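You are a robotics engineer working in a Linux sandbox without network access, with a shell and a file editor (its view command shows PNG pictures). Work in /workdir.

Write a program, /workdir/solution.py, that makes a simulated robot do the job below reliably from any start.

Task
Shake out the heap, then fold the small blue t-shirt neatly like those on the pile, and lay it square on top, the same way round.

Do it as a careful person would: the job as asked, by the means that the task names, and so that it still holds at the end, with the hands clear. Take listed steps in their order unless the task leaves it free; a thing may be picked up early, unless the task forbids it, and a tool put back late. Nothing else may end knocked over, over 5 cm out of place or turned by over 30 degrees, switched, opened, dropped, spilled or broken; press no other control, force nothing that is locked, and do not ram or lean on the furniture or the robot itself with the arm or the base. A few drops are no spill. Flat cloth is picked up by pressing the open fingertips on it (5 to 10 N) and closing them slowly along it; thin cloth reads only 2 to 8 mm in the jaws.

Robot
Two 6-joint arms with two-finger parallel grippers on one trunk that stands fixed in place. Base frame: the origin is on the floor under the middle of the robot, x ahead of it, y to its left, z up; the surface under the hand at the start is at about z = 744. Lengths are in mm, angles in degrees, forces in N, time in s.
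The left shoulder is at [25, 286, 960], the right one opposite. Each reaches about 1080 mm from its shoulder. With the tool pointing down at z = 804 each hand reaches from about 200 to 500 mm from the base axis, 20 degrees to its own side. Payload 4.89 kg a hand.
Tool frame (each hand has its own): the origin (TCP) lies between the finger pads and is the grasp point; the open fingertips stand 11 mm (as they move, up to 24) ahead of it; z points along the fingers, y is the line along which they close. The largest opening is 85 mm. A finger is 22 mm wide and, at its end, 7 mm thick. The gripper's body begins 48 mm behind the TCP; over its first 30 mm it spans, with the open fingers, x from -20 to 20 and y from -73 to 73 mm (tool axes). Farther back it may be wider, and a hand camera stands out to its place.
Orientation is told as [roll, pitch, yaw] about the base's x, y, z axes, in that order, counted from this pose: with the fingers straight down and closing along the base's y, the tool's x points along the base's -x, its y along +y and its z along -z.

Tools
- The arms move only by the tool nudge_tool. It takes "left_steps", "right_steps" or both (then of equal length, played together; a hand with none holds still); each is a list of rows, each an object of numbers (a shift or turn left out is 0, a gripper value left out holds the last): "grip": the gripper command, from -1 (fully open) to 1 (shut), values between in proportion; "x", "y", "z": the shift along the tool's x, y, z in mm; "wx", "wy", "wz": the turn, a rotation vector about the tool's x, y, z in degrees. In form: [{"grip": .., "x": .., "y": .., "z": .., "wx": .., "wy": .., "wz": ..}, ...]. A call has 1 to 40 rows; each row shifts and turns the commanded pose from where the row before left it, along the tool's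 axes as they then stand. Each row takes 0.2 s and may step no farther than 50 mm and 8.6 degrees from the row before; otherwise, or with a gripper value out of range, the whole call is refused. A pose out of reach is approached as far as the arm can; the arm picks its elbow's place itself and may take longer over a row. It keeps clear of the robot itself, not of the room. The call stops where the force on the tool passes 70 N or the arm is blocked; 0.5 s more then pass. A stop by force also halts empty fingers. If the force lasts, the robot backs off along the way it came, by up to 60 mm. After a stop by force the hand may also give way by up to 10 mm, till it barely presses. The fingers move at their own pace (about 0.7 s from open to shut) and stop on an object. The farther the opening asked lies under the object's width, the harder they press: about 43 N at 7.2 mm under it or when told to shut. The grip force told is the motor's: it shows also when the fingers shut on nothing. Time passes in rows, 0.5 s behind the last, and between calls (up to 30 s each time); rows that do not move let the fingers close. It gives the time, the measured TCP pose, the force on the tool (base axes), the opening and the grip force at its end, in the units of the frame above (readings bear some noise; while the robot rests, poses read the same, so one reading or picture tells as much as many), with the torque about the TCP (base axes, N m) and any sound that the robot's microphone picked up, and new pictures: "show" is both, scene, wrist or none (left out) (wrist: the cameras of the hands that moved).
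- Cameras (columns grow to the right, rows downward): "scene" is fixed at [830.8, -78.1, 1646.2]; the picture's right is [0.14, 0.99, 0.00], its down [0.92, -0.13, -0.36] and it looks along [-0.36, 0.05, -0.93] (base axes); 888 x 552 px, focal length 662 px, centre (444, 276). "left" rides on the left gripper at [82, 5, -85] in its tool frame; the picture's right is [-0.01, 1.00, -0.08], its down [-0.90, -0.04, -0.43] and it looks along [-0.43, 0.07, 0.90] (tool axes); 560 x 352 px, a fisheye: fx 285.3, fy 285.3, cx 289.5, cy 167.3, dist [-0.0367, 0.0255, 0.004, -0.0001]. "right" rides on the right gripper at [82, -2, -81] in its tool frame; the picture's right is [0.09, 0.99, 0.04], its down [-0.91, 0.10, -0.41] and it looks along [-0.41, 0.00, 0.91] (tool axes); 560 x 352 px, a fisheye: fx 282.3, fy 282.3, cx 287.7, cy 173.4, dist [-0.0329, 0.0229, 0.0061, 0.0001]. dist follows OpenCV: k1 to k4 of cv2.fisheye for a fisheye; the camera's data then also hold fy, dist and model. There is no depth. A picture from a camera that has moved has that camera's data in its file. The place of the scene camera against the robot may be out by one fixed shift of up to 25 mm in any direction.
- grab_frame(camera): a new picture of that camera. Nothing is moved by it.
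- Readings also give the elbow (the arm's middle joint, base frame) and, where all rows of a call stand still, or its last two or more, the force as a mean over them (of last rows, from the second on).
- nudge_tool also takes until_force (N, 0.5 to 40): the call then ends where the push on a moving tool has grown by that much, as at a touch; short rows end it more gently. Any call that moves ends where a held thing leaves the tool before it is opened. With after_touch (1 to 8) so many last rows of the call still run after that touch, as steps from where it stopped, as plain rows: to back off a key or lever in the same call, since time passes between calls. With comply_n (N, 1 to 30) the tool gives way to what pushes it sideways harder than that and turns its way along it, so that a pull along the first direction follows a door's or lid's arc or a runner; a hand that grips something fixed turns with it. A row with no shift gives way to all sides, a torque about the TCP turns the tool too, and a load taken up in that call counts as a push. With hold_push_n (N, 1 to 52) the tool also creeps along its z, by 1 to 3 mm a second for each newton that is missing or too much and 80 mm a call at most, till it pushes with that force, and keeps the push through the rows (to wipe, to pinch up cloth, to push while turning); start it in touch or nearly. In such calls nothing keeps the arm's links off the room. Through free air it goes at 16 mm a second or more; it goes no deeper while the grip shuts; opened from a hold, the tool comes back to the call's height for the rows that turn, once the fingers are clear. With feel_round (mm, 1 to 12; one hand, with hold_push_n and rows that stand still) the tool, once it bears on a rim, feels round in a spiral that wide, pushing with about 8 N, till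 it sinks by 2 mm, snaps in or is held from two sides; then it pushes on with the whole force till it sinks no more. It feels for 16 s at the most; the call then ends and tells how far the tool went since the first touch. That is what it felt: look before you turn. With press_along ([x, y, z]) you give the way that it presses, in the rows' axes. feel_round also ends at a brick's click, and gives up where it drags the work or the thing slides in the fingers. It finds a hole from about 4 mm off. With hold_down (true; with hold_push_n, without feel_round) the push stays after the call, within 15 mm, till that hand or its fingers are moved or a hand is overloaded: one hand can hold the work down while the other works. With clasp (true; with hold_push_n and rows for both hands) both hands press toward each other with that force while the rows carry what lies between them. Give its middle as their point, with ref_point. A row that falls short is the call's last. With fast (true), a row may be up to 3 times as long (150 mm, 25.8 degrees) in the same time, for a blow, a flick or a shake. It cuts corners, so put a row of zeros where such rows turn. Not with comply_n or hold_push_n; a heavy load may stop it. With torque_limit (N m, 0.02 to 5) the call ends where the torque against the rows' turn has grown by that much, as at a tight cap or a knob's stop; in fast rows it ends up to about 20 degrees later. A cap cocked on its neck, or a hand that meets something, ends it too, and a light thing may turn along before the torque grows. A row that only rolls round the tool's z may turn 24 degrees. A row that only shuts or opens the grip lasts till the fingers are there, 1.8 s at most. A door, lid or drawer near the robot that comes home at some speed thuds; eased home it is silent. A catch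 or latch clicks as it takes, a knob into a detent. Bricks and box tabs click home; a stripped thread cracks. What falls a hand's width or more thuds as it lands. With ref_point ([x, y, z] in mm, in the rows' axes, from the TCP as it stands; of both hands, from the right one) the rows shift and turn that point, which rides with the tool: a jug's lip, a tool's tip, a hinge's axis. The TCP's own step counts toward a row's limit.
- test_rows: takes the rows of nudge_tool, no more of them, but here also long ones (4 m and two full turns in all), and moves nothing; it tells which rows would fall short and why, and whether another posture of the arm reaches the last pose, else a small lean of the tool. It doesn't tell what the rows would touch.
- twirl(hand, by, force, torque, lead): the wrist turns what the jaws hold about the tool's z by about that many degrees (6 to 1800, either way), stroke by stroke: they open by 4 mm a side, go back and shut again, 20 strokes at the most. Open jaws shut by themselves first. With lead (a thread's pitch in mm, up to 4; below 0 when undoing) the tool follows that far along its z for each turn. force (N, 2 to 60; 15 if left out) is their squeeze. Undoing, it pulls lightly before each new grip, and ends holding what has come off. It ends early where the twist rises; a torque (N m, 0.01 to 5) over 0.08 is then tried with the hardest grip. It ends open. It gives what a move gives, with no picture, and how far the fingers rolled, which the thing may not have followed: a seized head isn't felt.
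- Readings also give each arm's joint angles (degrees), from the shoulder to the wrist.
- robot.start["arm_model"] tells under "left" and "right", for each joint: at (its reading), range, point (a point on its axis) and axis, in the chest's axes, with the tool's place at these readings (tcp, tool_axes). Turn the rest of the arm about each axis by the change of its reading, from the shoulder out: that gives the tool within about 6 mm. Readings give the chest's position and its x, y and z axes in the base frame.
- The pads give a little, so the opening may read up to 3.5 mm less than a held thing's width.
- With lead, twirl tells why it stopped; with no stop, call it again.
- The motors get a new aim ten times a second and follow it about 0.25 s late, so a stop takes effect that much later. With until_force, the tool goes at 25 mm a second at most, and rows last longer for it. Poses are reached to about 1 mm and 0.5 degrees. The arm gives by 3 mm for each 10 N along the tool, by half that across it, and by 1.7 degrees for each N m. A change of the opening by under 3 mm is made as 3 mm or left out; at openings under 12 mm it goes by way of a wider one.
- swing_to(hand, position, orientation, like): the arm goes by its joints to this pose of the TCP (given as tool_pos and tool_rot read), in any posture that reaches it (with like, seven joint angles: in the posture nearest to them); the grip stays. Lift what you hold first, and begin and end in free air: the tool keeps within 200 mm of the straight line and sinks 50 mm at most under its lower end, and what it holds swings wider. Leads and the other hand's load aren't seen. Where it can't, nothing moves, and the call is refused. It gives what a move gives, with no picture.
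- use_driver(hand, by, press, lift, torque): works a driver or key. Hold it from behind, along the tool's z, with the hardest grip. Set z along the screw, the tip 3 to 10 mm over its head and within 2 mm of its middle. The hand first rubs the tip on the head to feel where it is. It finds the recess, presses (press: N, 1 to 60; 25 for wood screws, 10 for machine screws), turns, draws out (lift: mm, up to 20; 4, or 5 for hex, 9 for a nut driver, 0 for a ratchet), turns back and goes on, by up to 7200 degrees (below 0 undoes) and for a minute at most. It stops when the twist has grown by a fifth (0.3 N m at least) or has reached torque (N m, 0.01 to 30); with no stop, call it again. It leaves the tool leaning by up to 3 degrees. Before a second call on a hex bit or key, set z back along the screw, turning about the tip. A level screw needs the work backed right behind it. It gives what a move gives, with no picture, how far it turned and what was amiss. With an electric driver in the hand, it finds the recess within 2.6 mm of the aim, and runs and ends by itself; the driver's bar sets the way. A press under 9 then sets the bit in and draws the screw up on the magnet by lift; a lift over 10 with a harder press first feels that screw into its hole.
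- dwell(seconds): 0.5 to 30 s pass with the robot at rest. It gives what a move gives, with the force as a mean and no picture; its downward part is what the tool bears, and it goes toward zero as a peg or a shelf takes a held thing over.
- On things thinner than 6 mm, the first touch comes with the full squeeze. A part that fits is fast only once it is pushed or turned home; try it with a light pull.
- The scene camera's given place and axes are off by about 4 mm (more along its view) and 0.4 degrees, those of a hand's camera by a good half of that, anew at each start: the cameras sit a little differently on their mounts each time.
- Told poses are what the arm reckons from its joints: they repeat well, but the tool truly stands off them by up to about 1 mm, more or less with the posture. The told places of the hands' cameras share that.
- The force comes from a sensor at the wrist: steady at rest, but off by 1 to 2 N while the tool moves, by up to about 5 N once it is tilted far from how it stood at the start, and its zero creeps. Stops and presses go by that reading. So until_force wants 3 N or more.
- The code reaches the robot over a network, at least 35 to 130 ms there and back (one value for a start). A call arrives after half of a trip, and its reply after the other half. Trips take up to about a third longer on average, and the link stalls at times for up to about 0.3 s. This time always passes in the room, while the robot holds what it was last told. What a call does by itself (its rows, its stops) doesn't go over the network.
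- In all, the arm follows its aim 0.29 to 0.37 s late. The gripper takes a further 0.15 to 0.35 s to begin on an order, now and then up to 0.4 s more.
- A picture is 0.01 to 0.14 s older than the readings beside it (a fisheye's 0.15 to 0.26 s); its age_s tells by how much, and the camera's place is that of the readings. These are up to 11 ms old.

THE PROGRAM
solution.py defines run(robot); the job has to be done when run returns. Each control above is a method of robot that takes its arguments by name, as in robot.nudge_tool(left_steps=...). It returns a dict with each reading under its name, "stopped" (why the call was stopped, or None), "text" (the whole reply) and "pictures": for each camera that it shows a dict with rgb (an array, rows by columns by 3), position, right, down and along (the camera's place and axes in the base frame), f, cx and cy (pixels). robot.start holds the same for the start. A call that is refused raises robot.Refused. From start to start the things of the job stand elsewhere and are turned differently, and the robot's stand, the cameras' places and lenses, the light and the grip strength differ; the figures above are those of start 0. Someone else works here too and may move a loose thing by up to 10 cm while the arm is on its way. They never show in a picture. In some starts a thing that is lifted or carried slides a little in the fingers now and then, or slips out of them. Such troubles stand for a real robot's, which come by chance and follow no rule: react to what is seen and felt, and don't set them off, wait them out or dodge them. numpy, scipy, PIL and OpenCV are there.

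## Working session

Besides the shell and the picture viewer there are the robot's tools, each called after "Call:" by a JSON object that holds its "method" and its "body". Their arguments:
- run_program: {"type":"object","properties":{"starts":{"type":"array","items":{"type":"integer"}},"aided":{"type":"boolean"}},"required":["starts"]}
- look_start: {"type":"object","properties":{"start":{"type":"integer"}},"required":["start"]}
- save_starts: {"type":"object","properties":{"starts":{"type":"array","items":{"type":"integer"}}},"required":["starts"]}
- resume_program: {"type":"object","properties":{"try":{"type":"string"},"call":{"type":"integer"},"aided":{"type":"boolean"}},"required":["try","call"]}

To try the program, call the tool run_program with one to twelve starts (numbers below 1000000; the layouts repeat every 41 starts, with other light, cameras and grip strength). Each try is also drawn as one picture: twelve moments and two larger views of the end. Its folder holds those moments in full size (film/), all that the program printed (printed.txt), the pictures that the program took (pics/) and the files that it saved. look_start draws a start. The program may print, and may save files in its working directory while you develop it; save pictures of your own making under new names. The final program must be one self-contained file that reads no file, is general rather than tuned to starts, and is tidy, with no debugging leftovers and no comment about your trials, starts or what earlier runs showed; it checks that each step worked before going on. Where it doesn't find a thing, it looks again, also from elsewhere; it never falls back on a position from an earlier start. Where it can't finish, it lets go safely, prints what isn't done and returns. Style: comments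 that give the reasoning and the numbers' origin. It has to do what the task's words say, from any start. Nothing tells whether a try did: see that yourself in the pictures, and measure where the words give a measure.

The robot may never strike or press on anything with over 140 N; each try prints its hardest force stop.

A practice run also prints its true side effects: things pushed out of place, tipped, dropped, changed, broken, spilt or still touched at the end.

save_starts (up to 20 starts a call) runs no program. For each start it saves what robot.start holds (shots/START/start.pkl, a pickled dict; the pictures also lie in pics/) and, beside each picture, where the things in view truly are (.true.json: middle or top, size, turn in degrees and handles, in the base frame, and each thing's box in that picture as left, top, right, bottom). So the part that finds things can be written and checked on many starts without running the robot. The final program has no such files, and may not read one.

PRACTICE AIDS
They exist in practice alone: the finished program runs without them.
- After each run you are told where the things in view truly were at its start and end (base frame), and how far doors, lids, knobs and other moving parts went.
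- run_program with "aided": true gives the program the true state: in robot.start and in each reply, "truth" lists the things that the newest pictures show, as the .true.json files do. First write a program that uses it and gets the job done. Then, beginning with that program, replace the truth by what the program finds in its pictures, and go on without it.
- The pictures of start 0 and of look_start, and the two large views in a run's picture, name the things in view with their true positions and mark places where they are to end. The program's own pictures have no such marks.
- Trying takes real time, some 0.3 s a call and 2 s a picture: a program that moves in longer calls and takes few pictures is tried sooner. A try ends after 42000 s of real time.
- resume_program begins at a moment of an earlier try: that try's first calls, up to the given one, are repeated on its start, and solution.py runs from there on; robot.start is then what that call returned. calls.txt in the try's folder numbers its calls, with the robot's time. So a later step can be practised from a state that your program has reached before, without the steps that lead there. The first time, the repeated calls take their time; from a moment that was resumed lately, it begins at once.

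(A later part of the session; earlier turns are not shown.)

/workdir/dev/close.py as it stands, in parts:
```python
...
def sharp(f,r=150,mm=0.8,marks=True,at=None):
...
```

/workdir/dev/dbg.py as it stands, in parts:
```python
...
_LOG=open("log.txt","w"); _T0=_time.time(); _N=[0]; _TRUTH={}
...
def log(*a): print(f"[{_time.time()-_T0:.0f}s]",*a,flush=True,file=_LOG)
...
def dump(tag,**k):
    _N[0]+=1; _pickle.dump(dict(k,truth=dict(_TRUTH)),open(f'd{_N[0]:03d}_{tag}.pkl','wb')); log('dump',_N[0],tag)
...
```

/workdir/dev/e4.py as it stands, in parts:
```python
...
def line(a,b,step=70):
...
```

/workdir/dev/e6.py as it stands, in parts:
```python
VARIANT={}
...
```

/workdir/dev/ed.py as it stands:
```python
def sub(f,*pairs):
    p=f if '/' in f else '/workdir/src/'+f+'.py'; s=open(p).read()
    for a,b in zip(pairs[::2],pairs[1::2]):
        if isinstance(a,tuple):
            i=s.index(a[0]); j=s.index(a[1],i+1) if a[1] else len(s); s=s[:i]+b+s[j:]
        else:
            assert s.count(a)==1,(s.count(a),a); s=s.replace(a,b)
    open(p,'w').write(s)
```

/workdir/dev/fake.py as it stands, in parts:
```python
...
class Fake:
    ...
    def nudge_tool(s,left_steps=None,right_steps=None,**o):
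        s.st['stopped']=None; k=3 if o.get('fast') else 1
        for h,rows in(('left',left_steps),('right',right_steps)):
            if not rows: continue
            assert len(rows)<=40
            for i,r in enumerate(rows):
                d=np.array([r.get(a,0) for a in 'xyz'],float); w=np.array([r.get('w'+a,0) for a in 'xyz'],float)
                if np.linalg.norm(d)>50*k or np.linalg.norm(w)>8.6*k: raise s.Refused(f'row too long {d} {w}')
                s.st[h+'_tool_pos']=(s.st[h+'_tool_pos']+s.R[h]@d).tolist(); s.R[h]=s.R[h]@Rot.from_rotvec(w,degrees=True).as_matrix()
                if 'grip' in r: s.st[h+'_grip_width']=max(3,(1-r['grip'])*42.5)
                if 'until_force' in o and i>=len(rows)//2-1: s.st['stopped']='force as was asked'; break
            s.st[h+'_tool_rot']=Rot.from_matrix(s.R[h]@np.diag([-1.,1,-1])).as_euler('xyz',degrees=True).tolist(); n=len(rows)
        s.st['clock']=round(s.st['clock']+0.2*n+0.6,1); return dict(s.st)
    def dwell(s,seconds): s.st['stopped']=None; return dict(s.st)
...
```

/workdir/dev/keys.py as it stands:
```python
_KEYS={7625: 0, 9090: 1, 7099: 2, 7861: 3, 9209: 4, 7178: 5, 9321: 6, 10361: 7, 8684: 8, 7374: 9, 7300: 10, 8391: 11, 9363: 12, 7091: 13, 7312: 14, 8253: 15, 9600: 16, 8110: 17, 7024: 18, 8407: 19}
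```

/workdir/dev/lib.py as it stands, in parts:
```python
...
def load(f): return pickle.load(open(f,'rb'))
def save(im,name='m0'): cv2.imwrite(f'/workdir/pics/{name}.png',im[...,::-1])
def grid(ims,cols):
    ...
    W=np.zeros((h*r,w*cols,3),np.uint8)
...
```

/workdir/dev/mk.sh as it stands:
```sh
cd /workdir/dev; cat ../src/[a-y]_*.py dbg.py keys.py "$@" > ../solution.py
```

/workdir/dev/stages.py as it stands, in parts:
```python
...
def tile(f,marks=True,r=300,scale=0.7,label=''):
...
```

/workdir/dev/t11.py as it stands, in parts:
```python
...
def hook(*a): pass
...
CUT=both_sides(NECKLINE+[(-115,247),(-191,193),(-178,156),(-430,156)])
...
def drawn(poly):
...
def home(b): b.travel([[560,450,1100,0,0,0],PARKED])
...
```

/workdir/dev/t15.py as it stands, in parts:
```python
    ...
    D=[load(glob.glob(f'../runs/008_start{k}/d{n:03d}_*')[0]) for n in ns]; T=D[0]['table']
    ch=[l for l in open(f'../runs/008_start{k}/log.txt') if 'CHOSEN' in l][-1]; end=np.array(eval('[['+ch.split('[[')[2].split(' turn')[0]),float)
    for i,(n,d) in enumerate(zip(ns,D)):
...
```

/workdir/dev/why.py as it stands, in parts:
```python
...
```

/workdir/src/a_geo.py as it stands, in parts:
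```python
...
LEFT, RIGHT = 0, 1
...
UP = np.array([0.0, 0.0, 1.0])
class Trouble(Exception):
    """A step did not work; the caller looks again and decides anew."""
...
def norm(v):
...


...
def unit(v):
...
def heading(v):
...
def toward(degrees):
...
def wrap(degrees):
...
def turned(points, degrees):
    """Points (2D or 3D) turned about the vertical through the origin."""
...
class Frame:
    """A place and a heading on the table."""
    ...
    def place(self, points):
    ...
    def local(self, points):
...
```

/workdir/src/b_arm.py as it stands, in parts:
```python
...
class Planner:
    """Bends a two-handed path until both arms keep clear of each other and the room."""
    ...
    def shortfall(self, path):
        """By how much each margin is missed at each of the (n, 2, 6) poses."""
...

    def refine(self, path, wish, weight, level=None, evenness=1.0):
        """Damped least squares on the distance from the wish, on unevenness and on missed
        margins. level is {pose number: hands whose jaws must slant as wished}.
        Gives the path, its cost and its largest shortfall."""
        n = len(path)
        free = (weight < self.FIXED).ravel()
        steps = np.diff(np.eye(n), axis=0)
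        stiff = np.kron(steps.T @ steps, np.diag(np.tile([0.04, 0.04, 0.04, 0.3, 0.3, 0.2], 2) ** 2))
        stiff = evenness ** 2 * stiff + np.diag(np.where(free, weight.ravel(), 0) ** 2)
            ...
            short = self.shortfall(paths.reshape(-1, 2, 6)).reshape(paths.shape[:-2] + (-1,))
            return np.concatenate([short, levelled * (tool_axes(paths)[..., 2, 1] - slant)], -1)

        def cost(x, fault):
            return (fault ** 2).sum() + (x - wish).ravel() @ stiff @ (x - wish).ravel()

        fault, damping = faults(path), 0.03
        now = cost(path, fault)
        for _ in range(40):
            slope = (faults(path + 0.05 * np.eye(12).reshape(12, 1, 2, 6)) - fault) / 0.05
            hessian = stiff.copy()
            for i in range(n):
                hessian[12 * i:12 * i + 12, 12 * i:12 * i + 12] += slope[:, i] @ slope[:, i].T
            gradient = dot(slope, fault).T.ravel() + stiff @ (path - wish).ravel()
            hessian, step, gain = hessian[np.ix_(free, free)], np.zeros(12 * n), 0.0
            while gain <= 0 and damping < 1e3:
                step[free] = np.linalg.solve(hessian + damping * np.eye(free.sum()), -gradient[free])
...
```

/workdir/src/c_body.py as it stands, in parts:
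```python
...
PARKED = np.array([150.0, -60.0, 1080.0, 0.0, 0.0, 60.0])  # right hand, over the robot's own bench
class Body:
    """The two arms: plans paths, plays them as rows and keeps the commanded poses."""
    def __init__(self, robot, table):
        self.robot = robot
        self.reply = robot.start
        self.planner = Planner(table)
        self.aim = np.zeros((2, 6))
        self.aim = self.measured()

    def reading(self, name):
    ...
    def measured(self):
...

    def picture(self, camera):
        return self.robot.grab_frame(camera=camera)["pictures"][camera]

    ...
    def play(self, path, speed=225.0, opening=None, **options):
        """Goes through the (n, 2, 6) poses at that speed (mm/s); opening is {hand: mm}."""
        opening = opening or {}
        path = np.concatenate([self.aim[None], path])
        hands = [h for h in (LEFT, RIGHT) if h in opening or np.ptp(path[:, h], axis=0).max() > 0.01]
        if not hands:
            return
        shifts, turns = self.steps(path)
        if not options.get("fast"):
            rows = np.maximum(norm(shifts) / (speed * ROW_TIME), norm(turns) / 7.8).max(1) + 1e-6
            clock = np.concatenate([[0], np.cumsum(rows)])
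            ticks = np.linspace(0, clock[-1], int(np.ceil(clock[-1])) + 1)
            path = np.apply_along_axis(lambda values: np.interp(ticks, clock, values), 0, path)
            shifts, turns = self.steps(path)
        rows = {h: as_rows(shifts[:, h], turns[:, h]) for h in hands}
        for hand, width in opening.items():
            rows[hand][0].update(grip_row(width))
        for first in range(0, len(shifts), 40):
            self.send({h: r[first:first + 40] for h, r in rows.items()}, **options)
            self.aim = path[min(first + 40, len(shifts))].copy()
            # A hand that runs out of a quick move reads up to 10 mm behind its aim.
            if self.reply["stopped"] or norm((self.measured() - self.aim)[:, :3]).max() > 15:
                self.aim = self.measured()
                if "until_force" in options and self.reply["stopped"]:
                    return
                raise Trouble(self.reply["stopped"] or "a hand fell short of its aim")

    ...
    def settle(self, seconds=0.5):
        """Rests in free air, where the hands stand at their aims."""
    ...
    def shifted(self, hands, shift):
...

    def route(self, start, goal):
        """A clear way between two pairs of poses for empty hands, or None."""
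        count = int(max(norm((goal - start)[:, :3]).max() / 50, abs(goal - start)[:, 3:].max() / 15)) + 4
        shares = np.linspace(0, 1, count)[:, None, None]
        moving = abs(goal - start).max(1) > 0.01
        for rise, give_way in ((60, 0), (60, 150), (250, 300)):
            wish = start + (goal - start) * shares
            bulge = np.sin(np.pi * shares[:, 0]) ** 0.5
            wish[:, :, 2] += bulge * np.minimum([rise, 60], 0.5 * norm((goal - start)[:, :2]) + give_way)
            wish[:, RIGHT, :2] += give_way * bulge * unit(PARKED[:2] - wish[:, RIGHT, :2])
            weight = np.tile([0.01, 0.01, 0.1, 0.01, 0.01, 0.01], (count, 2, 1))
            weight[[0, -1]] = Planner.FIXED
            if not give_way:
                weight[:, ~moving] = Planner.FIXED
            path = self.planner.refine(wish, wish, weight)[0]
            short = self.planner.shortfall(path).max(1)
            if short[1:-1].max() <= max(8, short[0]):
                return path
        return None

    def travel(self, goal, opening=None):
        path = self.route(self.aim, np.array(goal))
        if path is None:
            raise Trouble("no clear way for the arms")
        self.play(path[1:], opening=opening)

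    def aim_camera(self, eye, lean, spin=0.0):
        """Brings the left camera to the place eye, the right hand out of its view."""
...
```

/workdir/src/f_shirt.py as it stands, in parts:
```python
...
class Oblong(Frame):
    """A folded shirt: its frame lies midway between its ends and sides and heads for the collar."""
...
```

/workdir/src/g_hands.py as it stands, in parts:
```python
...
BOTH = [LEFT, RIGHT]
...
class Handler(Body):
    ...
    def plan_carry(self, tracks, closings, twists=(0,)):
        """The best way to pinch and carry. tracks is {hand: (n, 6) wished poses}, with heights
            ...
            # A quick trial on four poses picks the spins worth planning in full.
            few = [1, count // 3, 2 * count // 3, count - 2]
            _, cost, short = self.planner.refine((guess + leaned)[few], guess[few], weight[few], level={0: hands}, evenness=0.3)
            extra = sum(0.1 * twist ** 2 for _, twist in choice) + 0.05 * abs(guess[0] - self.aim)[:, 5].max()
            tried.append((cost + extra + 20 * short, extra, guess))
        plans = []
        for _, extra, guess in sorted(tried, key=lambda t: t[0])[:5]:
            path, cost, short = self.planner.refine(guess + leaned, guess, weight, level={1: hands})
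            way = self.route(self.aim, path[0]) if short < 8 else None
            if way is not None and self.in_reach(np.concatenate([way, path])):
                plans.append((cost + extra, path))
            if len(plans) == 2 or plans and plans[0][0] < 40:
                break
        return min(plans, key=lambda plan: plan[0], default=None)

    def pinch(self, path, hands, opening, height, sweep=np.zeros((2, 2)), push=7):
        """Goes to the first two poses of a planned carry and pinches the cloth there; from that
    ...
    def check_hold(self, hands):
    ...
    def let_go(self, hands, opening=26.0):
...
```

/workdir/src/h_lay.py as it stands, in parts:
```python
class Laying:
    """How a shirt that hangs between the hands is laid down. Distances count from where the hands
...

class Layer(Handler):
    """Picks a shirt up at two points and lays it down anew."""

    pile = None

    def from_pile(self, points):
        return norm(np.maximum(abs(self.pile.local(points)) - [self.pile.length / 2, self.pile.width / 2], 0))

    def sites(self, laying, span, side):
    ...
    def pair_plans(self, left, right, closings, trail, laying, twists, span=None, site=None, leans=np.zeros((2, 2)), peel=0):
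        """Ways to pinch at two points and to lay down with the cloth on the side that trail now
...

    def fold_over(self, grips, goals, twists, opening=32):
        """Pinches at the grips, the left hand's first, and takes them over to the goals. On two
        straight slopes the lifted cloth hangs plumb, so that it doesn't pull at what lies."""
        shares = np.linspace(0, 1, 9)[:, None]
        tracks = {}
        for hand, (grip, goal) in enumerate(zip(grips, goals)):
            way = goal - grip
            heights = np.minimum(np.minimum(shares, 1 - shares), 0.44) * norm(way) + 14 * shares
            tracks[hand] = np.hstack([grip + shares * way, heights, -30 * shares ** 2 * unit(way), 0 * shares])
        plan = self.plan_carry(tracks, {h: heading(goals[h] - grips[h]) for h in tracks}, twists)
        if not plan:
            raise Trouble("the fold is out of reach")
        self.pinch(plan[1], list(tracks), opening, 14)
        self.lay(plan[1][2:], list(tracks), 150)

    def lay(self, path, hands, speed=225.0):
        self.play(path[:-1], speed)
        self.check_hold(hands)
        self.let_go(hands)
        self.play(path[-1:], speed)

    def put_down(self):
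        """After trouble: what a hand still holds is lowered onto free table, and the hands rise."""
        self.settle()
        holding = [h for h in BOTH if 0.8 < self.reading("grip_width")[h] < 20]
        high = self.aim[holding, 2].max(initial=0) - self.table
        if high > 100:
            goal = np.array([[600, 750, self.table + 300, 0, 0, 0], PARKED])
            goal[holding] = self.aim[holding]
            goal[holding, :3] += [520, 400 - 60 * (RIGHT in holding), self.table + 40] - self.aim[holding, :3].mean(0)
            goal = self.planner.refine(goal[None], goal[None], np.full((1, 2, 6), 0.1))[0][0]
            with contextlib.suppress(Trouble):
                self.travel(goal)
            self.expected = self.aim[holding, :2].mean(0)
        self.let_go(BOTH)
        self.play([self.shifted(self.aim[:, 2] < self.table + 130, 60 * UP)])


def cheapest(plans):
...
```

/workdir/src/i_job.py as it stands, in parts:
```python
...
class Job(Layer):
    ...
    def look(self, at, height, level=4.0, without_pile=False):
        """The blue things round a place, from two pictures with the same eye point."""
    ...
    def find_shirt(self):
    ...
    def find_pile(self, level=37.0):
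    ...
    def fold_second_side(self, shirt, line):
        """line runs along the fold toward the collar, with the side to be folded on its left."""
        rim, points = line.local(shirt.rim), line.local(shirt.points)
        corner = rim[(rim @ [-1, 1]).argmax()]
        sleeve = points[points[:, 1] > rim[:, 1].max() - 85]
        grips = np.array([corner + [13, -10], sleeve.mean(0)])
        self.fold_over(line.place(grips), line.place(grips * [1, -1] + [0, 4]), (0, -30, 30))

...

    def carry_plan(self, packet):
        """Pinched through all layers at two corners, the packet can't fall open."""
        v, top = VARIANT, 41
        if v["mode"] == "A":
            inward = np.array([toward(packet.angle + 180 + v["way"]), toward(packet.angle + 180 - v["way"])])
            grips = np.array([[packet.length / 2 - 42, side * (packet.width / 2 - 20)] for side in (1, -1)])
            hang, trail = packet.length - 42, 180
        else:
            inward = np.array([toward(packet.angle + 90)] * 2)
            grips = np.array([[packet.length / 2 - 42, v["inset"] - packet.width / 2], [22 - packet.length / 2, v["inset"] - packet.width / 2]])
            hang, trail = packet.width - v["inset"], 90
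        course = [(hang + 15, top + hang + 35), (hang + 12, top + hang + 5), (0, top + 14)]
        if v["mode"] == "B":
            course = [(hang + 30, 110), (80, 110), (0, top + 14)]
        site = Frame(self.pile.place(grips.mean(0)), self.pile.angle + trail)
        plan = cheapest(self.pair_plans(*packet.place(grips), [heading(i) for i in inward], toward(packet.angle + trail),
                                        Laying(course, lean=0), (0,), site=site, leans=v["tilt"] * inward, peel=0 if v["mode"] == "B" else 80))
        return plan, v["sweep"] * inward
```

```bash
cd /workdir/dev; for k in 7 3 5; do grep -m1 -B6 TROUBLE ../runs/008_start$k/log.txt | grep -v plan | sed -E "s/F\[[^]]*\] //g" | cut -c7-260; echo; done; grep -m1 -B9 TROUBLE ../runs/008_start9/log.txt | cut -c7-200 | uniq -c
```

```text
 truth {'own_corners': [[719.0, 237.0, 757.0], [438.0, 157.0, 755.0], [323.0, 417.0, 746.0], [702.0, 455.0, 744.0]], 'lies_open': 0.6, 'neck': [509.0, 422.0, 745.0], 'top_z': 797.0}
 area 91032.0 print 0.0 hem 2.1515089689849187
 ['draw', 'ends', 'swap', 'hem'] 283.4770363481777 False
 CHOSEN 42 [[452, 168, 0, 0, 15], [725, 240, 7, 2, 15]] [[755, 500, -30, 5, -100], [705, 220, -7, 6, -100]] turn -115
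   clk 149.6 n=17  L [504.5, 253.9, 955.9, 4.6, 0.3, 11.4] w31.9 R [528.8, 131.6, 958.2, 2.4, 3.4, 34.6] w32.3 stopped in row 13 (right hand): the force on the tool passed its limit
 TROUBLE stopped in row 13 (right hand): the force on the tool passed its limit at 100 N (the readings are from after the stop) (hand on the other arm); the commanded pose is now the measured one Traceback (most recent call last):

]   clk 172.8 n=17  L [292.6, 585.8, 1188.5, 0.1, 0.9, -100.6] w2.4 R [243.0, 296.8, 1190.6, -0.0, -0.2, -100.3] w1.5 
]   clk 176.0 n=14 {'until_force': 3} L [315.7, 621.8, 1157.8, 2.1, 2.9, -100.7] w2.4 R [257.8, 297.3, 1160.6, -10.0, -1.0, -98.8] w1.5 stopped in row 13 (left hand): the force on the tool changed by as muc
]   clk 177.2 n=2  L [316.8, 615.0, 1150.6, 3.5, 1.5, -100.6] w2.4 R [260.6, 296.5, 1152.4, -6.6, -5.8, -97.7] w1.5 
]   clk 178.4 n=2  L [317.4, 615.1, 1151.3, -0.9, 11.5, -101.2] w2.4 R [261.0, 295.5, 1152.0, -7.0, -2.4, -98.0] w1.5 
]   clk 181.5 n=12 {'fast': True} L [316.9, 614.9, 1150.9, -0.8, 11.5, -101.0] w2.4 R [260.4, 295.6, 1152.3, -7.3, -2.1, -98.0] w1.5 
]   clk 185.5 n=16  L [761.4, 537.2, 757.9, -29.1, 5.5, -100.3] w2.4 R [691.2, 224.8, 748.1, -4.7, 3.6, -101.1] w1.5 
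] TROUBLE a hand fell short of its aim Traceback (most recent call last):

   clk 145.8 n=5 {'until_force': 5} L [451.6, 576.1, 746.3, 0.2, 0.1, 85.9] w32.0 R [427.5, 285.7, 746.2, -0.1, 0.9, 85.3] w32.0 stopped in row 5 (right hand): the force on the tool changed by as muc
]   clk 157.5 n=4 {'hold_push_n': 7} L [452.8, 576.4, 746.5, 0.5, 0.1, 85.9] w6.4 R [428.3, 286.5, 746.5, 0.3, 1.2, 85.4] w6.8 
]   clk 160.8 n=13  L [657.8, 340.7, 1183.7, 2.9, -0.1, 0.6] w2.3 R [364.5, 339.8, 1181.4, -0.7, 13.1, 0.9] w6.4 
]   clk 164.6 n=16 {'until_force': 3} L [709.7, 354.2, 1128.5, 5.5, -1.3, 0.6] w2.3 R [368.2, 352.8, 1127.5, -6.7, 21.4, 1.2] w0.0 stopped in row 16 (right hand): the held thing left the tool; the comm
]   clk 166.4 n=1  L [701.0, 352.8, 1129.9, 10.7, 1.2, 0.6] w2.3 R [368.0, 352.6, 1128.6, -0.6, 19.5, 0.5] w0.0 
]   clk 170.4 n=12 {'fast': True} L [700.9, 352.0, 1129.4, 10.7, 1.2, 0.6] w2.3 R [367.4, 353.2, 1129.7, -0.6, 19.6, 0.5] w0.0 
] TROUBLE the cloth is not in the jaws Traceback (most recent call last):

      1 ] truth {'own_corners': [[792.0, 549.0, 751.0], [752.0, 261.0, 762.0], [445.0, 273.0, 746.0], [491.0, 636.0, 747.0]], 'lies_open': 0.9, 'neck': [362.0, 429.0, 749.0], 'top_z': 786.0}
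      1 ] area 139044.0 print 0.0 hem 2.094358994273068
      1 ] ['draw', 'ends', 'swap', 'hem', 'hem'] 426.6173949186093 False
      1 ] plan 0.7s None
      1 ] plan 0.6s None
      1 ] plan 0.8s None
      1 ] plan 0.6s None
      1 ] plan 1.0s None
      1 ] plan 0.9s None
      1 ] TROUBLE the shirt is out of the two hands' reach Traceback (most recent call last):
```

```bash
cd /workdir/dev; export OMP_NUM_THREADS=1; python3 - <<'E'
from ed import sub
sub('b_arm',"    def refine(self",'''    def worst(self, path):
        """The largest shortfall along a path, between its poses too."""
        return self.shortfall(np.linspace(path[:-1], path[1:], 6).reshape(-1, 2, 6)).max()

    def refine(self''')
sub('c_body',("    def route(","    def travel("),'''    def leg(self, start, goal, give_way=0.0):
        """A bowed way between two pairs of poses; the right hand keeps aside by up to give_way mm."""
        count = int(max(norm((goal - start)[:, :3]).max() / 40, abs(goal - start)[:, 3:].max() / 15)) + 4
        shares = np.linspace(0, 1, count)[:, None, None]
        wish = start + (goal - start) * shares
        bulge = np.sin(np.pi * shares[:, 0]) ** 0.5
        wish[:, :, 2] += bulge * np.minimum([60 + give_way / 2, 60], 0.5 * norm((goal - start)[:, :2]) + give_way)
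        wish[:, RIGHT, :2] += give_way * bulge * unit(PARKED[:2] - wish[:, RIGHT, :2])
        weight = np.tile([0.01, 0.01, 0.1, 0.01, 0.01, 0.01], (count, 2, 1))
        weight[[0, -1]] = Planner.FIXED
        if not give_way:
            weight[:, abs(goal - start).max(1) < 0.01] = Planner.FIXED
        return self.planner.refine(wish, wish, weight)[0]

    def route(self, start, goal):
        """A clear way for both hands, at once or else one after the other; None if there is none."""
        allowed = max(10, 2 + self.planner.shortfall(np.array([start, goal])).max())
        left_first, right_first = np.array([[goal[LEFT], start[RIGHT]], [start[LEFT], goal[RIGHT]]])
        for stops, give_way in (([], 0), ([left_first], 0), ([right_first], 0), ([], 150), ([], 300)):
            stops = [start, *stops, goal]
            path = np.vstack([self.leg(a, b, give_way) for a, b in zip(stops, stops[1:])])
            if self.planner.worst(path) <= allowed:
                return path
        return None

''',
("            # A hand that runs out","                self.aim = self.measured()\n                if"),'''            # A hand that runs out of a quick move reads up to 10 mm behind its aim.
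            if not self.reply["stopped"] and self.off_aim() > 12:
                self.reply = self.robot.dwell(seconds=0.5)
            if self.reply["stopped"] or self.off_aim() > 20:
''',
'''                if "until_force" in options and self.reply["stopped"]:''','''                if "changed by as much" in (self.reply["stopped"] or ""):  # the touch that was asked for''',
"    def picture(self",'''    def off_aim(self):
        return norm((self.measured() - self.aim)[:, :3]).max()

    def picture(self''')
sub('b_arm',"        for _ in range(40):","        for _ in range(40 if free.any() else 0):")
sub('./fake.py',"'force as was asked'","'changed by as much'")
sub('g_hands',"if short < 8 else None","if short < 8 and self.planner.worst(path) < 12 else None")
sub('h_lay',("    def fold_over","    def lay("),'''    def fold_over(self, grips, goals, inward, opening, height):
        """Pinches edges at the grips, the left hand's first, and takes them over to the goals. On two
        straight slopes the lifted cloth hangs plumb, so that it doesn't pull at what lies. Then the
        open fingers brush on, which lays flat what they held."""
        shares = np.linspace(0, 1, 9)[:, None]
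        tracks = {}
        for hand, (grip, goal) in enumerate(zip(grips, goals)):
            way = goal - grip
            heights = np.minimum(np.minimum(shares, 1 - shares), 0.42) * norm(way) + height * shares
            leans = VARIANT["ftilt"] * (1 - shares) * inward[hand] - 25 * shares ** 2 * unit(way)
            brushed = [*goal + VARIANT["brush"] * unit(way), height, 0, 0, 0]
            tracks[hand] = np.vstack([np.hstack([grip + shares * way, heights, leans, 0 * shares]), brushed])
        plan = self.plan_carry(tracks, {h: heading(inward[h]) for h in tracks}, (0, -20, 20))
        if not plan:
            raise Trouble("the fold is out of reach")
        self.pinch(plan[1], list(tracks), opening, 16, (opening / 2 - 3) * inward)
        self.lay(plan[1][2:], list(tracks), 150, 2)

''',
("    def lay(","    def put_down"),'''    def lay(self, path, hands, speed=225.0, after=1):
        """Follows the path and lets go that many poses before its end."""
        self.play(path[:-after], speed)
        self.check_hold(hands)
        self.let_go(hands)
        self.play(path[-after:], speed)

''')
sub('i_job',
("        grips = np.array([corner + [13","    def carry_plan"),'''        inward = np.array([[0, -1], toward(-56)])  # the sleeve slopes by 34 degrees
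        cuff = sleeve.mean(0) + ((sleeve - sleeve.mean(0)) @ inward[1]).min() * inward[1]
        grips = np.array([corner + [13, 0], cuff]) + 22 * inward
        self.fold_over(line.place(grips), line.place(grips * [1, -1]), turned(inward, line.angle), 32, 14)

    def fold_in_half(self, strip):
        aside, along = strip.width / 2 - 13, strip.length / 2 - VARIANT["bite"]
        grips = np.array([[along, -aside], [along, aside]])
        self.expected = strip.place([-strip.length / 4, 0])
        self.fold_over(strip.place(grips), strip.place(grips * [-1, 1] - [VARIANT["over"], 0]),
                       np.tile(-toward(strip.angle), (2, 1)), 40, 18)

''',
("    def carry_plan",None),'''    def carry_plan(self, packet):
        """Pinched through all layers at both sides, the packet can't fall open."""
        v, top = VARIANT, 41
        inward = np.array([toward(packet.angle - 90), toward(packet.angle + 90)])
        grips = np.array([[packet.length / 2 - v["back"], side * (packet.width / 2 - v["inset"])] for side in (1, -1)])
        hang = packet.length - v["back"]
        arc = [((hang - 15) * (1 - toward(a)[0]), top + 14 + hang * toward(a)[1]) for a in np.linspace(v["droop"], 0, 4)]
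        site = Frame(self.pile.place(grips.mean(0)), self.pile.angle + 180)
        plan = cheapest(self.pair_plans(*packet.place(grips), [heading(i) for i in inward], -toward(packet.angle),
                                        Laying([(arc[0][0], top + hang + 30), *arc], lean=0), (0, -20, 20), site=site, leans=v["tilt"] * inward, peel=arc[0][0]))
        return plan, v["sweep"] * inward


''')
E
sed -n '/def spread(self/,/def fold_first_side/p' ../src/i_job.py >/dev/null
for k in 8 0 10 2; do grep -B7 "first fold" ../runs/008_start$k/log.txt | grep clk | tail -1 | cut -c1-30; done; head -5 ../runs/008_start8/calls.txt | cut -c1-150; grep -n "grab_frame" ../runs/008_start8/calls.txt | sed -n 12,18p | cut -c1-100
```

```text
[1167s]   clk 173.5 n=4  L [57
[1576s]   clk 217.8 n=4  L [56
[1466s]   clk 216.7 n=4  L [59
[1944s]   clk 271.7 n=4  L [56
1 1.4 s nudge_tool
2 4.5 s nudge_tool
3 6.9 s nudge_tool
4 8.0 s dwell
5 8.1 s grab_frame
79:79 141.7 s grab_frame
82:82 144.5 s grab_frame
95:95 171.9 s grab_frame
98:98 174.7 s grab_frame
110:110 201.0 s grab_frame
113:113 203.9 s grab_frame
126:126 234.0 s grab_frame
```

```bash
cd /workdir/dev; export OMP_NUM_THREADS=1; cat > mkstate.py <<'E'
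"""Table of resumable moments (after the first fold) of a run."""
import re,sys,numpy as np
from numpy import array
S={}
for k in range(12):
    t=open(f'../runs/008_start{k}/log.txt').read()
    if 'first fold' not in t: continue
    pre=t[:t.index('first fold')]; clk=float(re.findall(r'clk ([\d.]+)',pre)[-1])
    n,c=[(int(l.split()[0]),float(l.split()[1])) for l in open(f'../runs/008_start{k}/calls.txt') if 'grab_frame' in l and float(l.split()[1])>clk][0]
    m=re.search(r'table ([\d.]+) bars (.*)',t); a=eval(m[2]); p=eval(re.search(r'pile (\{.*)',t)[1]); s=eval(re.search(r'strip (\{.*)',t)[1])
    S[c]=dict(k=k,table=round(float(m[1]),1),airer=(a['origin'].tolist(),float(a['angle'])),pile=(p['origin'].tolist(),round(float(p['angle']),1)),axis=(s['origin'].tolist(),round(float(s['angle']),1))); print(k,n,c,end='; ')
open('state.py','w').write(f'_STATE={S}\n')
E
python3 mkstate.py; cat > e7.py <<'E'
VARIANT=dict(ftilt=15,brush=42,bite=42,over=6,back=65,inset=22,sweep=10,tilt=25,opening=44,droop=55,pat=0)
PER={0:dict(back=85,droop=40,pat=1),10:dict(back=55,inset=18,sweep=6,tilt=30,ftilt=25,bite=36,over=6)}
def tr(b,tag,f=None):
    t=_TRUTH['shirt']; f=f or Frame([0,0],0); g=lambda P:np.c_[f.local(np.array(P)[:,:2]),np.array(P)[:,2]-b.table].round().astype(int).tolist()
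    log('TR',tag,'top',round(t['top_z']-b.table),'own',g(t['own_corners']),'neck,c',g([t['neck'],t['centre']]),'box',g(t['corners']))
def ob(tag,o): log('OB',tag,*[f'{k} {np.round(v,1)}' for k,v in vars(o).items()])
def first_fold(s,rough):
    r=rough.local(s.rim); e=r[(abs(r[:,0])<165)&(r[:,1]<-30)]; k,c=np.polyfit(e[:,0],e[:,1],1); edge=Frame(rough.place([0,c]),rough.angle+np.degrees(k))
    return Frame(edge.place([0,174]),edge.angle)
def pat(b,o,spots,top):
    for s in spots:
        b.travel([[*o.place(s),b.table+top+70,0,0,wrap(2*o.angle)/2],PARKED],opening={LEFT:50.}); b.play([b.shifted([LEFT],-25*UP)])
        b.play([b.shifted([LEFT],-50*UP)],speed=25,until_force=6); b.play([b.shifted([LEFT],60*UP)])
def finish(b,axis):
    s=b.find_shirt(); axis=Oblong(s.rim,axis.angle); ob('strip',axis); tr(b,'strip',axis); log('ACT half'); b.fold_in_half(axis)
    o=Oblong(max(b.look(b.expected,380,18,True),key=lambda c:c.area).rim,axis.angle+180); ob('packet',o); tr(b,'packet',o)
    if VARIANT['pat']:
        pat(b,o,[[22-o.length/2,y] for y in(-45,45)],0); o=Oblong(max(b.look(b.expected,380,18,True),key=lambda c:c.area).rim,axis.angle+180); ob('patted',o); tr(b,'patted',o)
    log('ACT carry'); plan,sweep=b.carry_plan(o)
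    hands=lambda:Frame(b.aim[:,:2].mean(0),heading(b.aim[0]-b.aim[1])-90)
    b.pinch(plan.lift,BOTH,VARIANT['opening'],24,sweep,8); hook(b,'pinched'); tr(b,'pinched',hands())
    b.play(np.vstack([plan.lift[2:],plan.down[:1]]),120); b.settle(); hook(b,'over'); tr(b,'over',hands()); b.lay(plan.down[1:],BOTH,80)
    ob('result',b.find_pile(55)); tr(b,'result',b.pile); log('TR pile',[(p['centre'],p['top_z']-b.table) for p in _TRUTH['pile']])
    dump('side',cams=[b.aim_camera(np.array([*(b.pile.origin+d),b.table+200]),l) for d,l in(([0,230],(-20,-55)),([230,60],(-70,-10)))])
def run(robot):
    S=_STATE[min(_STATE,key=lambda c:abs(c-robot.start['clock']))]; VARIANT.update(PER.get(S['k'],{})); log(S['k'],VARIANT,robot.start['clock'])
    b=Job(robot,S['table']); b.planner.airer=Frame(*S['airer']); b.pile=Frame(*S['pile']); b.pile.length,b.pile.width=218,176; axis=Frame(*S['axis']); b.expected=axis.place([0,60])
    s=b.find_shirt(); log('ACT second'); b.fold_second_side(s,first_fold(s,axis)); finish(b,axis)
E
sh mk.sh state.py e7.py; cat > t16.py <<'E'
import sys; A=sys.argv[1:]; sys.argv=sys.argv[:1]; exec(open('t11.py').read())
tr=lambda *a:0; _TRUTH['pile']=[]; V0=dict(VARIANT)
for c,S in _STATE.items():
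    if str(S['k']) not in A: continue
    VARIANT.update(V0); f=Frame(*S['axis']); P=np.array(CUT)+[228,0]; P[:,1]=np.maximum(P[:,1],-85)
    g=iter([drawn(f.place(P)),drawn(f.place([[222,86],[-222,86],[-222,-86],[222,-86]]))]); Job.find_shirt=lambda b:(home(b),next(g))[1]
    Job.look=lambda b,*a:(home(b),[drawn(f.place([[-10,86],[-232,86],[-232,-86],[-10,-86]]))])[1]; Job.find_pile=lambda b,*a:b.pile
    r=fake.Fake(S['k'],lambda *a:[]); Body(r,744).play([[[560,450,1100,0,0,0],PARKED]]); r.start=dict(r.start,**r.st); r.start['clock']=c
    try: run(r)
    except Trouble as e: log('TROUBLE',e)
_LOG.flush(); print(''.join(l[:170].rstrip().replace('.0','')+'\n' for l in open('log.txt') if any(w in l for w in('TROUBLE','plan'))))
E
python3 t16.py 0 8 10
```

```text
0 115 219.0; 1 117 226.3; 2 137 272.8; 3 137 272.9; 4 135 263.5; 5 201 418.6; 7 163 312.0; 8 98 174.7; 10 116 217.9; [3s] plan 3.2s (35, [[[613, 69, 744, 9, 12, -30], [337, 148, 744, 4, 15, 184]], [[679, 185, 758, -3, -4, -30], [471, 382, 758, 1
[5s] plan 1.9s None
[5s] TROUBLE the fold is out of reach
[8s] plan 2.6s (56, [[[639, 176, 738, 8, 13, -26], [360, 236, 738, 2, 16, 8]], [[698, 298, 752, 1, 3, -26], [477, 479, 752, 13
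[10s] plan 1.6s None
[10s] TROUBLE the fold is out of reach
[11s] plan 1.5s (83, [[[682, 170, 742, 5, 24, -10], [440, 61, 742, -4, 26, 24]], [[707, 308, 756, 0, -0, -10], [521, 497, 756, 1
[13s] plan 1.9s None
[13s] TROUBLE the fold is out of reach
```

```bash
cd /workdir/dev; export OMP_NUM_THREADS=1; W=1 python3 t16.py 8 10 | grep try | cut -c1-250 | sed -n '3,7p;10,14p'
```

```text
   try n 12 cost 987 short 21 [('Rover_cam', 1, 12), ('apart_Lshoulder', 1, 12)] [[[402, 526, 738, 12, -15, -97], [337, 395, 738, 7, 46, -97]], [[768, 343, 756, -3, 0, -98], [703, 213, 756, 27, -4, -94]]]
   try n 12 cost 2536 short 39 [('apart_Lshoulder', 1, 15), ('apart_Lcam', 1, 14), ('apart_Lupper', 1, 7), ('Lover_cam', 1, 7)] [[[402, 526, 738, -9, -31, -117], [337, 395, 738, -10, -9, -97]], [[768, 343, 756, -1, -2, -116], [703, 213, 756, 25, -6, 
   try n 12 cost 984 short 21 [('Rover_cam', 1, 12), ('apart_Lshoulder', 1, 11)] [[[402, 526, 738, 10, -12, 63], [337, 395, 738, 7, 46, -97]], [[768, 343, 756, -13, -9, 65], [703, 213, 756, 16, -10, -98]]]
   try n 12 cost 892 short 24 [('Rfar', 1, 8), ('apart_Lshoulder', 1, 6), ('apart_Lupper', 1, 4), ('apart_Lcam', 11, 3)] [[[402, 526, 738, -12, -26, 43], [337, 395, 738, -10, -10, 43]], [[768, 343, 756, -14, -21, 42], [703, 213, 756, 18, -8, 43]]]
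   try n 12 cost 1041 short 21 [('Rover_cam', 1, 12), ('apart_Lshoulder', 1, 11), ('apart_Lcam', 6, 2)] [[[402, 526, 738, 8, -10, 43], [337, 395, 738, 7, 46, -97]], [[768, 343, 756, -1, 7, 46], [703, 213, 756, 42, 12, -95]]]
   try n 12 cost 468 short 12 [('apart_Lshoulder', 1, 12), ('Rover_cam', 1, 6)] [[[356, 448, 742, 7, -37, 59], [327, 306, 742, 16, 32, 99]], [[768, 365, 760, -11, -16, 59], [739, 222, 760, 18, 1, 100]]]
   try n 12 cost 773 short 13 [('Lroll', 1, 13), ('Rover_cam', 1, 11), ('apart_Lshoulder', 1, 8)] [[[356, 448, 742, 4, -32, -121], [327, 306, 742, 14, 34, 99]], [[768, 365, 760, -5, -4, -122], [739, 222, 760, 16, -1, 99]]]
   try n 12 cost 1275 short 16 [('Rover_cam', 1, 16), ('apart_Lshoulder', 1, 13)] [[[356, 448, 742, 11, -42, 59], [327, 306, 742, 23, 30, 79]], [[768, 365, 760, -10, -20, 57], [739, 222, 760, 17, 2, 79]]]
   try n 12 cost 1200 short 18 [('apart_Lshoulder', 1, 18), ('Rover_cam', 1, 8)] [[[356, 448, 742, 3, -31, 59], [327, 306, 742, 7, 45, -81]], [[768, 365, 760, -15, -7, 67], [739, 222, 760, 22, 1, -81]]]
   try n 12 cost 1417 short 19 [('apart_Lshoulder', 1, 16), ('Lroll', 1, 5), ('Lnear', 1, 2)] [[[356, 448, 742, 0, -24, -121], [327, 306, 742, 10, 30, -81]], [[768, 365, 760, -14, -1, -119], [739, 222, 760, 14, -1, -76]]]
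```

```bash
cd /workdir/dev; export OMP_NUM_THREADS=1; python3 - <<'E'
from ed import sub
sub('h_lay',("    def fold_over","    def lay("),'''    def fold_over(self, tracks, inward, opening, sweep, after):
        """Pinches edges, closing along inward, and follows the tracks, the left hand's first."""
        plan = self.plan_carry(dict(enumerate(tracks)), dict(enumerate(map(heading, inward))), (0, -20, 20))
        if not plan:
            raise Trouble("the fold is out of reach")
        self.pinch(plan[1], BOTH, opening, 16, sweep * inward)
        self.lay(plan[1][2:], BOTH, 150, after)

''',
"class Layer(",'''SHARES = np.linspace(0, 1, 11)[:, None]


def arch(grip, goal, height, leans, spin=0.0):
    """A hand's track for a fold. On its two straight slopes the lifted cloth hangs plumb,
    so that it doesn't pull at what lies."""
    heights = np.minimum(np.minimum(SHARES, 1 - SHARES), 0.42) * norm(goal - grip) + height * SHARES
    return np.hstack([grip + SHARES * (goal - grip), heights, leans, spin * SHARES])


class Layer(''')
sub('i_job',("        self.fold_over(line.place(grips)","    def carry_plan"),'''        inward, over, tracks = turned(inward, line.angle), toward(line.angle - 90), []
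        for grip, goal, way_in in zip(line.place(grips), line.place(grips * [1, -1]), inward):
            # The open fingers brush on over what they held, which lays it flat.
            tracks.append(np.vstack([arch(grip, goal, 14, 15 * (1 - SHARES) * way_in - 25 * SHARES ** 2 * over),
                                     [*goal + VARIANT["brush"] * over, 14, 0, 0, 0]]))
        self.fold_over(tracks, inward, 32, 13, 2)

    def fold_in_half(self, strip):
        """The hands take the sides below the shoulders and roll half a turn as the cloth turns over."""
        v = VARIANT
        self.expected, tracks = strip.place([-strip.length / 4, 0]), []
        inward = turned([[0, 1], [0, -1]], strip.angle)
        for side, way_in in zip((-1, 1), inward):
            grip, goal = strip.place([[along, side * (strip.width / 2 - v["hinset"])]
                                      for along in (strip.length / 2 - v["hback"], v["hback"] - v["over"] - strip.length / 2)])
            tracks.append(arch(grip, goal, 16, (v["htilt"] + 20 * np.sin(np.pi * SHARES)) * way_in, -side * v["roll"]))
        self.fold_over(tracks, inward, 40, v["hinset"] - 10, 1)

''')
sub('./e7.py',("VARIANT=dict","def tr("),'''VARIANT=dict(brush=36,hinset=18,hback=55,over=12,htilt=25,roll=170,back=65,inset=22,sweep=10,tilt=25,opening=44,droop=55,pat=0)
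PER={0:dict(back=85,droop=40,pat=1),10:dict(back=55,inset=18,sweep=6,tilt=30,hinset=14,hback=48,htilt=30)}
''')
E
sh mk.sh state.py e7.py; W=1 python3 t16.py 0 8 10 | grep -E "try|TROU" | cut -c1-250
```

```text
   try n 14 cost 30 short 0 [] [[[613, 69, 744, 9, 12, -30], [337, 148, 744, 2, 15, 184]], [[677, 180, 758, -2, -5, -30], [468, 377, 758, 19, 4, 184]]]
   try n 13 cost 57 short 1 [] [[[408, 423, 744, -19, -18, -30], [340, 306, 744, 8, 24, 150]], [[708, 248, 760, -14, -21, 140], [639, 131, 760, 32, -3, -20]]]
   try n 13 cost 53 short 1 [] [[[408, 423, 744, -19, -18, -30], [340, 306, 744, 10, 25, 130]], [[708, 248, 760, -14, -21, 140], [639, 131, 760, 32, -2, -40]]]
   try n 16 cost 30 short 1 [] [[[677, 260, 744, -13, -22, -30], [613, 150, 744, 35, 9, 150]], [[488, -31, 800, -20, -15, -54], [384, -105, 800, 22, 13, 126]]]
   try n 14 cost 53 short 1 [] [[[639, 176, 738, 7, 14, -26], [360, 236, 738, -1, 15, 8]], [[695, 293, 752, 0, 3, -26], [474, 474, 752, 13, 22, 8]]]
   try n 14 cost 47 short 0 [] [[[639, 176, 738, 7, 13, -26], [360, 236, 738, 1, 15, 188]], [[695, 293, 752, 0, 2, -26], [474, 474, 752, 11, 22, 188]]]
   try n 13 cost 25 short 0 [] [[[412, 516, 738, -17, -20, -27], [351, 394, 738, -1, 29, 153]], [[722, 361, 754, -13, -22, 143], [661, 239, 754, 22, 14, -17]]]
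   try n 16 cost 18 short 0 [] [[[709, 363, 738, -11, -22, -26], [653, 248, 738, 21, 18, -26]], [[465, 131, 792, -1, -25, -2], [461, 3, 792, 7, 29, -2]]]
   try n 14 cost 72 short 0 [] [[[682, 170, 742, 1, 15, -10], [440, 61, 742, 0, 17, 24]], [[706, 302, 756, -1, 1, -10], [520, 491, 756, 13, 26, 24]]]
   try n 14 cost 84 short 1 [] [[[682, 170, 742, -1, 16, -10], [440, 61, 742, 1, 17, 204]], [[706, 302, 756, -3, 1, -10], [520, 491, 756, 12, 27, 204]]]
   try n 13 cost 31 short 0 [] [[[368, 445, 742, -5, -30, -11], [339, 304, 742, 2, 30, 169]], [[720, 373, 758, -6, -29, 159], [692, 233, 758, 25, 22, -1]]]
   try n 16 cost 27 short 0 [] [[[711, 371, 742, -6, -29, -12], [684, 238, 742, 25, 26, -12]], [[625, -12, 798, -25, -16, -58], [510, -84, 798, 30, 16, -58]]]
```

Call:
{"method": "resume_program", "body": {"try": "008_start8", "call": 98, "aided": true}}

```text
start 8: the program ran to its end; ended at 274 s after 65 calls; force stops 0; side effects: none; picture: runs/009_start8/film.png
truly, at the start (base frame, mm): small blue t-shirt middle [735.0, 168.0, 773.0], its own corners (two of the hem, then the upper outer ends) [[801.0, 134.0, 739.0], [786.0, 169.0, 739.0], [735.0, 258.0, 739.0], [813.0, 170.0, 739.0]], the middle of its top edge [685.0, 208.0, 764.0], 17% lying open; guest towel middle [547.0, -389.0, 957.0], its own corners [[522.0, -242.0, 849.0], [549.0, -529.0, 853.0], [570.0, -523.0, 854.0], [543.0, -246.0, 859.0]], 7% lying open; folded small t-shirt middle [417.0, 64.0, 767.0]; folded small t-shirt middle [411.0, 59.0, 747.0]
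truly, at the end (base frame, mm): small blue t-shirt middle [416.0, 71.0, 798.0], its own corners (two of the hem, then the upper outer ends) [[509.0, 94.0, 797.0], [519.0, 38.0, 791.0], [403.0, 36.0, 788.0], [408.0, 85.0, 790.0]], the middle of its top edge [507.0, 67.0, 802.0], 25% lying open; folded small t-shirt middle [417.0, 65.0, 767.0]; folded small t-shirt middle [411.0, 59.0, 747.0]; wash cloth middle [716.0, -273.0, 769.0], its own corners [[704.0, -176.0, 705.0], [706.0, -366.0, 711.0], [743.0, -361.0, 715.0], [713.0, -175.0, 721.0]], 12% lying open
```

Call:
{"method": "resume_program", "body": {"try": "008_start0", "call": 115, "aided": true}}

```text
start 0: the program ran to its end; ended at 337 s after 80 calls; force stops 0; side effects: none; picture: runs/010_start0/film.png
truly, at the start (base frame, mm): small blue t-shirt middle [744.0, 37.0, 779.0], its own corners (two of the hem, then the upper outer ends) [[754.0, 80.0, 746.0], [770.0, 29.0, 746.0], [745.0, -79.0, 745.0], [689.0, 81.0, 745.0]], the middle of its top edge [741.0, 7.0, 801.0], 18% lying open; guest towel middle [453.0, -498.0, 963.0], its own corners [[451.0, -349.0, 856.0], [432.0, -636.0, 860.0], [454.0, -634.0, 861.0], [472.0, -357.0, 866.0]], 7% lying open; folded small t-shirt middle [420.0, -51.0, 774.0]; folded small t-shirt middle [412.0, -49.0, 754.0]
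truly, at the end (base frame, mm): small blue t-shirt middle [408.0, -39.0, 803.0], its own corners (two of the hem, then the upper outer ends) [[410.0, -82.0, 785.0], [362.0, -133.0, 783.0], [331.0, -102.0, 757.0], [464.0, 3.0, 793.0]], the middle of its top edge [441.0, -90.0, 806.0], 23% lying open; folded small t-shirt middle [420.0, -50.0, 774.0]; folded small t-shirt middle [411.0, -49.0, 754.0]; wash cloth middle [638.0, -411.0, 775.0], its own corners [[642.0, -313.0, 712.0], [613.0, -501.0, 718.0], [651.0, -501.0, 722.0], [651.0, -313.0, 728.0]], 12% lying open
```

```bash
cd /workdir/runs; ls -d 009* 01*; ls -l --time-style=full-iso 009*/d001* 01*/d001* 009*/log.txt 01*/log.txt | cut -c30-; grep -hE "OB|TR " 009*/log.txt 01*/log.txt | cut -c1-260
```

```text
009_start8
010_start0
773 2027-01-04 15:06:17.863244580 +0000 009_start8/d001_look.pkl
191 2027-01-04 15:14:51.339718205 +0000 009_start8/log.txt
977 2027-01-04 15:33:06.511518937 +0000 010_start0/d001_look.pkl
895 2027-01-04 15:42:13.891215011 +0000 010_start0/log.txt
[789s] OB strip origin [538.  400.1] angle -210.4 length 444.2 width 168.3 taper -16.5 bulge 3.7
[789s] TR strip top 46 own [[-188, -19, 22], [-207, 31, 18], [113, -44, 44], [111, 57, 16]] neck,c [[210, 14, 2], [13, 5, 8]] box [[-208, -74, 4], [212, -57, 4], [201, 89, 14], [-216, 83, 10]]
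[920s] OB packet origin [636.5 333.5] angle -32.0 length 213.5 width 146.4 taper 118.9 bulge 28.9
[920s] TR packet top 48 own [[86, 29, 20], [101, -31, 14], [-22, -31, 8], [-26, 7, 6]] neck,c [[83, 4, 20], [-10, 0, 16]] box [[110, 78, 12], [-97, 94, 28], [-101, -83, 22], [109, -80, 8]]
[1004s] TR pinched top 48 own [[42, 26, 18], [59, -19, 14], [-63, -26, 8], [-67, 4, 6]] neck,c [[36, 3, 32], [-50, 0, 16]] box [[59, 72, 16], [-129, 93, 32], [-138, -84, 22], [61, -69, 2]]
[1112s] TR over top 208 own [[43, 28, 168], [61, -30, 156], [-41, -31, 132], [-46, 11, 136]] neck,c [[46, 6, 156], [-35, 2, 150]] box [[60, 72, 164], [-99, 97, 134], [-100, -77, 102], [63, -64, 164]]
[1196s] OB result origin [423.5  69.7] angle -1.2 length 218.3 width 197.5 taper -36.9 bulge 7.7
[1196s] TR result top 94 own [[91, 29, 60], [103, -27, 54], [-13, -33, 50], [-9, 16, 52]] neck,c [[90, 2, 64], [-1, 3, 60]] box [[105, 83, 44], [-80, 99, 60], [-87, -79, 54], [104, -72, 42]]
[1196s] TR pile [([417.0, 65.0, 767.0], 40.5), ([411.0, 59.0, 747.0], 19.5)]
[1051s] OB strip origin [518.9 284.5] angle -212.6 length 438.8 width 172.7 taper -29.9 bulge 16.7
[1051s] TR strip top 48 own [[-211, -17, 16], [-190, 85, 2], [107, -20, 30], [124, 64, 8]] neck,c [[204, 7, 2], [11, 4, 8]] box [[-213, -91, 6], [207, -63, 10], [222, 60, 6], [-215, 76, 2]]
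[1179s] OB packet origin [619.3 207.8] angle -16.7 length 233.7 width 203.2 taper -97.5 bulge 15.6
[1179s] TR packet top 44 own [[100, -2, 16], [50, -94, 2], [-99, -118, 0], [-52, 39, 8]] neck,c [[47, -11, 8], [-17, 7, 14]] box [[122, 68, 4], [-69, 118, 10], [-114, -115, 8], [77, -94, 2]]
[1237s] OB patted origin [619.8 208.3] angle -16.7 length 233.7 width 204.7 taper -102.6 bulge 15.7
[1237s] TR patted top 42 own [[99, -3, 16], [50, -95, 2], [-102, -120, 0], [-51, 38, 8]] neck,c [[46, -11, 6], [-18, 7, 12]] box [[122, 67, 4], [-71, 117, 6], [-116, -115, 8], [76, -94, 2]]
[1313s] TR pinched top 40 own [[66, -3, 16], [16, -88, 4], [-135, -118, 0], [-82, 41, 8]] neck,c [[13, -9, 8], [-50, 9, 12]] box [[90, 66, 4], [-100, 121, 8], [-149, -114, 10], [42, -92, 2]]
[1435s] TR over top 184 own [[22, -29, 42], [12, -91, 132], [-18, -126, 72], [-17, 62, 66]] neck,c [[17, -12, 106], [-29, -8, 106]] box [[38, 90, 138], [-50, 98, 142], [-98, -68, 74], [-12, -125, 82]]
[1504s] OB result origin [420.3 -47.5] angle -57.9 length 206.3 width 216.2 taper -30.5 bulge 21.3
[1504s] TR result top 100 own [[22, -29, 40], [36, -98, 38], [-7, -105, 12], [-15, 65, 48]] neck,c [[47, -8, 62], [-14, -5, 58]] box [[70, 89, 50], [-57, 104, 60], [-91, -67, 54], [65, -85, 42]]
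[1504s] TR pile [([420.0, -50.0, 774.0], 40.5), ([411.0, -49.0, 754.0], 19.5)]
```

```bash
cd /workdir/dev; export OMP_NUM_THREADS=1; cat > v1.py <<'E'
from close import *
ims=[]
for r,ns in(('009_start8',(2,3,6)),('010_start0',(2,3,7))):
    for n,R in zip(ns,(250,160,160)): ims.append(sharp(f'../runs/{r}/d{n:03d}_look.pkl',R,R/176))
    d=load(glob.glob(f'../runs/{r}/d*side.pkl')[0]); ims+=[c['rgb'][:,104:456] for c in d['cams']]
save(grid(ims,5))
E
python3 v1.py; for r in 009_start8 010_start0; do grep -E -A1 "hold_push" ../runs/$r/log.txt | grep clk | sed -E "s/F\[[^]]*\] //g" | cut -c7-200; done
```

```text
   clk 190.0 n=7 {'hold_push_n': 7} L [654.2, 180.6, 739.5, 6.5, 13.1, -25.5] w3.5 R [358.4, 229.1, 741.0, -1.2, 15.3, 8.9] w2.4 
   clk 193.3 n=12  L [689.2, 257.5, 752.3, -9.4, -18.0, -25.0] w3.5 R [464.8, 457.1, 751.2, 4.9, 10.4, 8.8] w2.4 
   clk 215.2 n=8 {'hold_push_n': 7} L [425.4, 539.0, 742.3, -16.8, -19.2, -30.4] w2.4 R [359.9, 432.7, 745.2, -2.1, 30.6, 149.8] w4.0 
   clk 220.7 n=23  L [726.3, 366.7, 755.3, -13.0, -21.4, 139.8] w2.4 R [658.2, 252.2, 752.7, 25.6, 24.0, -20.4] w3.5 
   clk 244.5 n=8 {'hold_push_n': 8} L [698.1, 353.4, 745.3, -13.6, -21.2, -31.8] w7.2 R [647.5, 270.2, 746.5, 18.1, 18.6, 148.0] w7.2 
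   clk 236.3 n=7 {'hold_push_n': 7} L [642.2, 91.4, 747.9, 8.2, 12.8, -30.0] w2.4 R [333.3, 148.0, 747.6, 4.6, 15.4, 3.9] w1.9 
]   clk 239.6 n=12  L [657.4, 120.2, 757.8, -15.5, -17.3, -30.1] w1.9 R [455.6, 357.7, 759.6, 6.1, -12.5, 4.0] w1.9 
]   clk 260.9 n=8 {'hold_push_n': 7} L [416.4, 428.0, 749.4, -19.8, -16.8, -32.9] w3.1 R [345.4, 316.7, 751.5, 9.6, 23.7, 147.3] w2.9 
]   clk 266.2 n=23  L [704.6, 247.1, 761.5, -14.4, -20.6, 137.5] w2.9 R [629.7, 130.4, 761.6, 30.8, -1.5, -22.7] w2.9 
]   clk 309.5 n=8 {'hold_push_n': 8} L [673.4, 274.1, 752.1, -7.1, -24.2, -16.8] w4.0 R [631.0, 122.9, 755.2, 37.9, 2.2, 143.2] w5.2 
```

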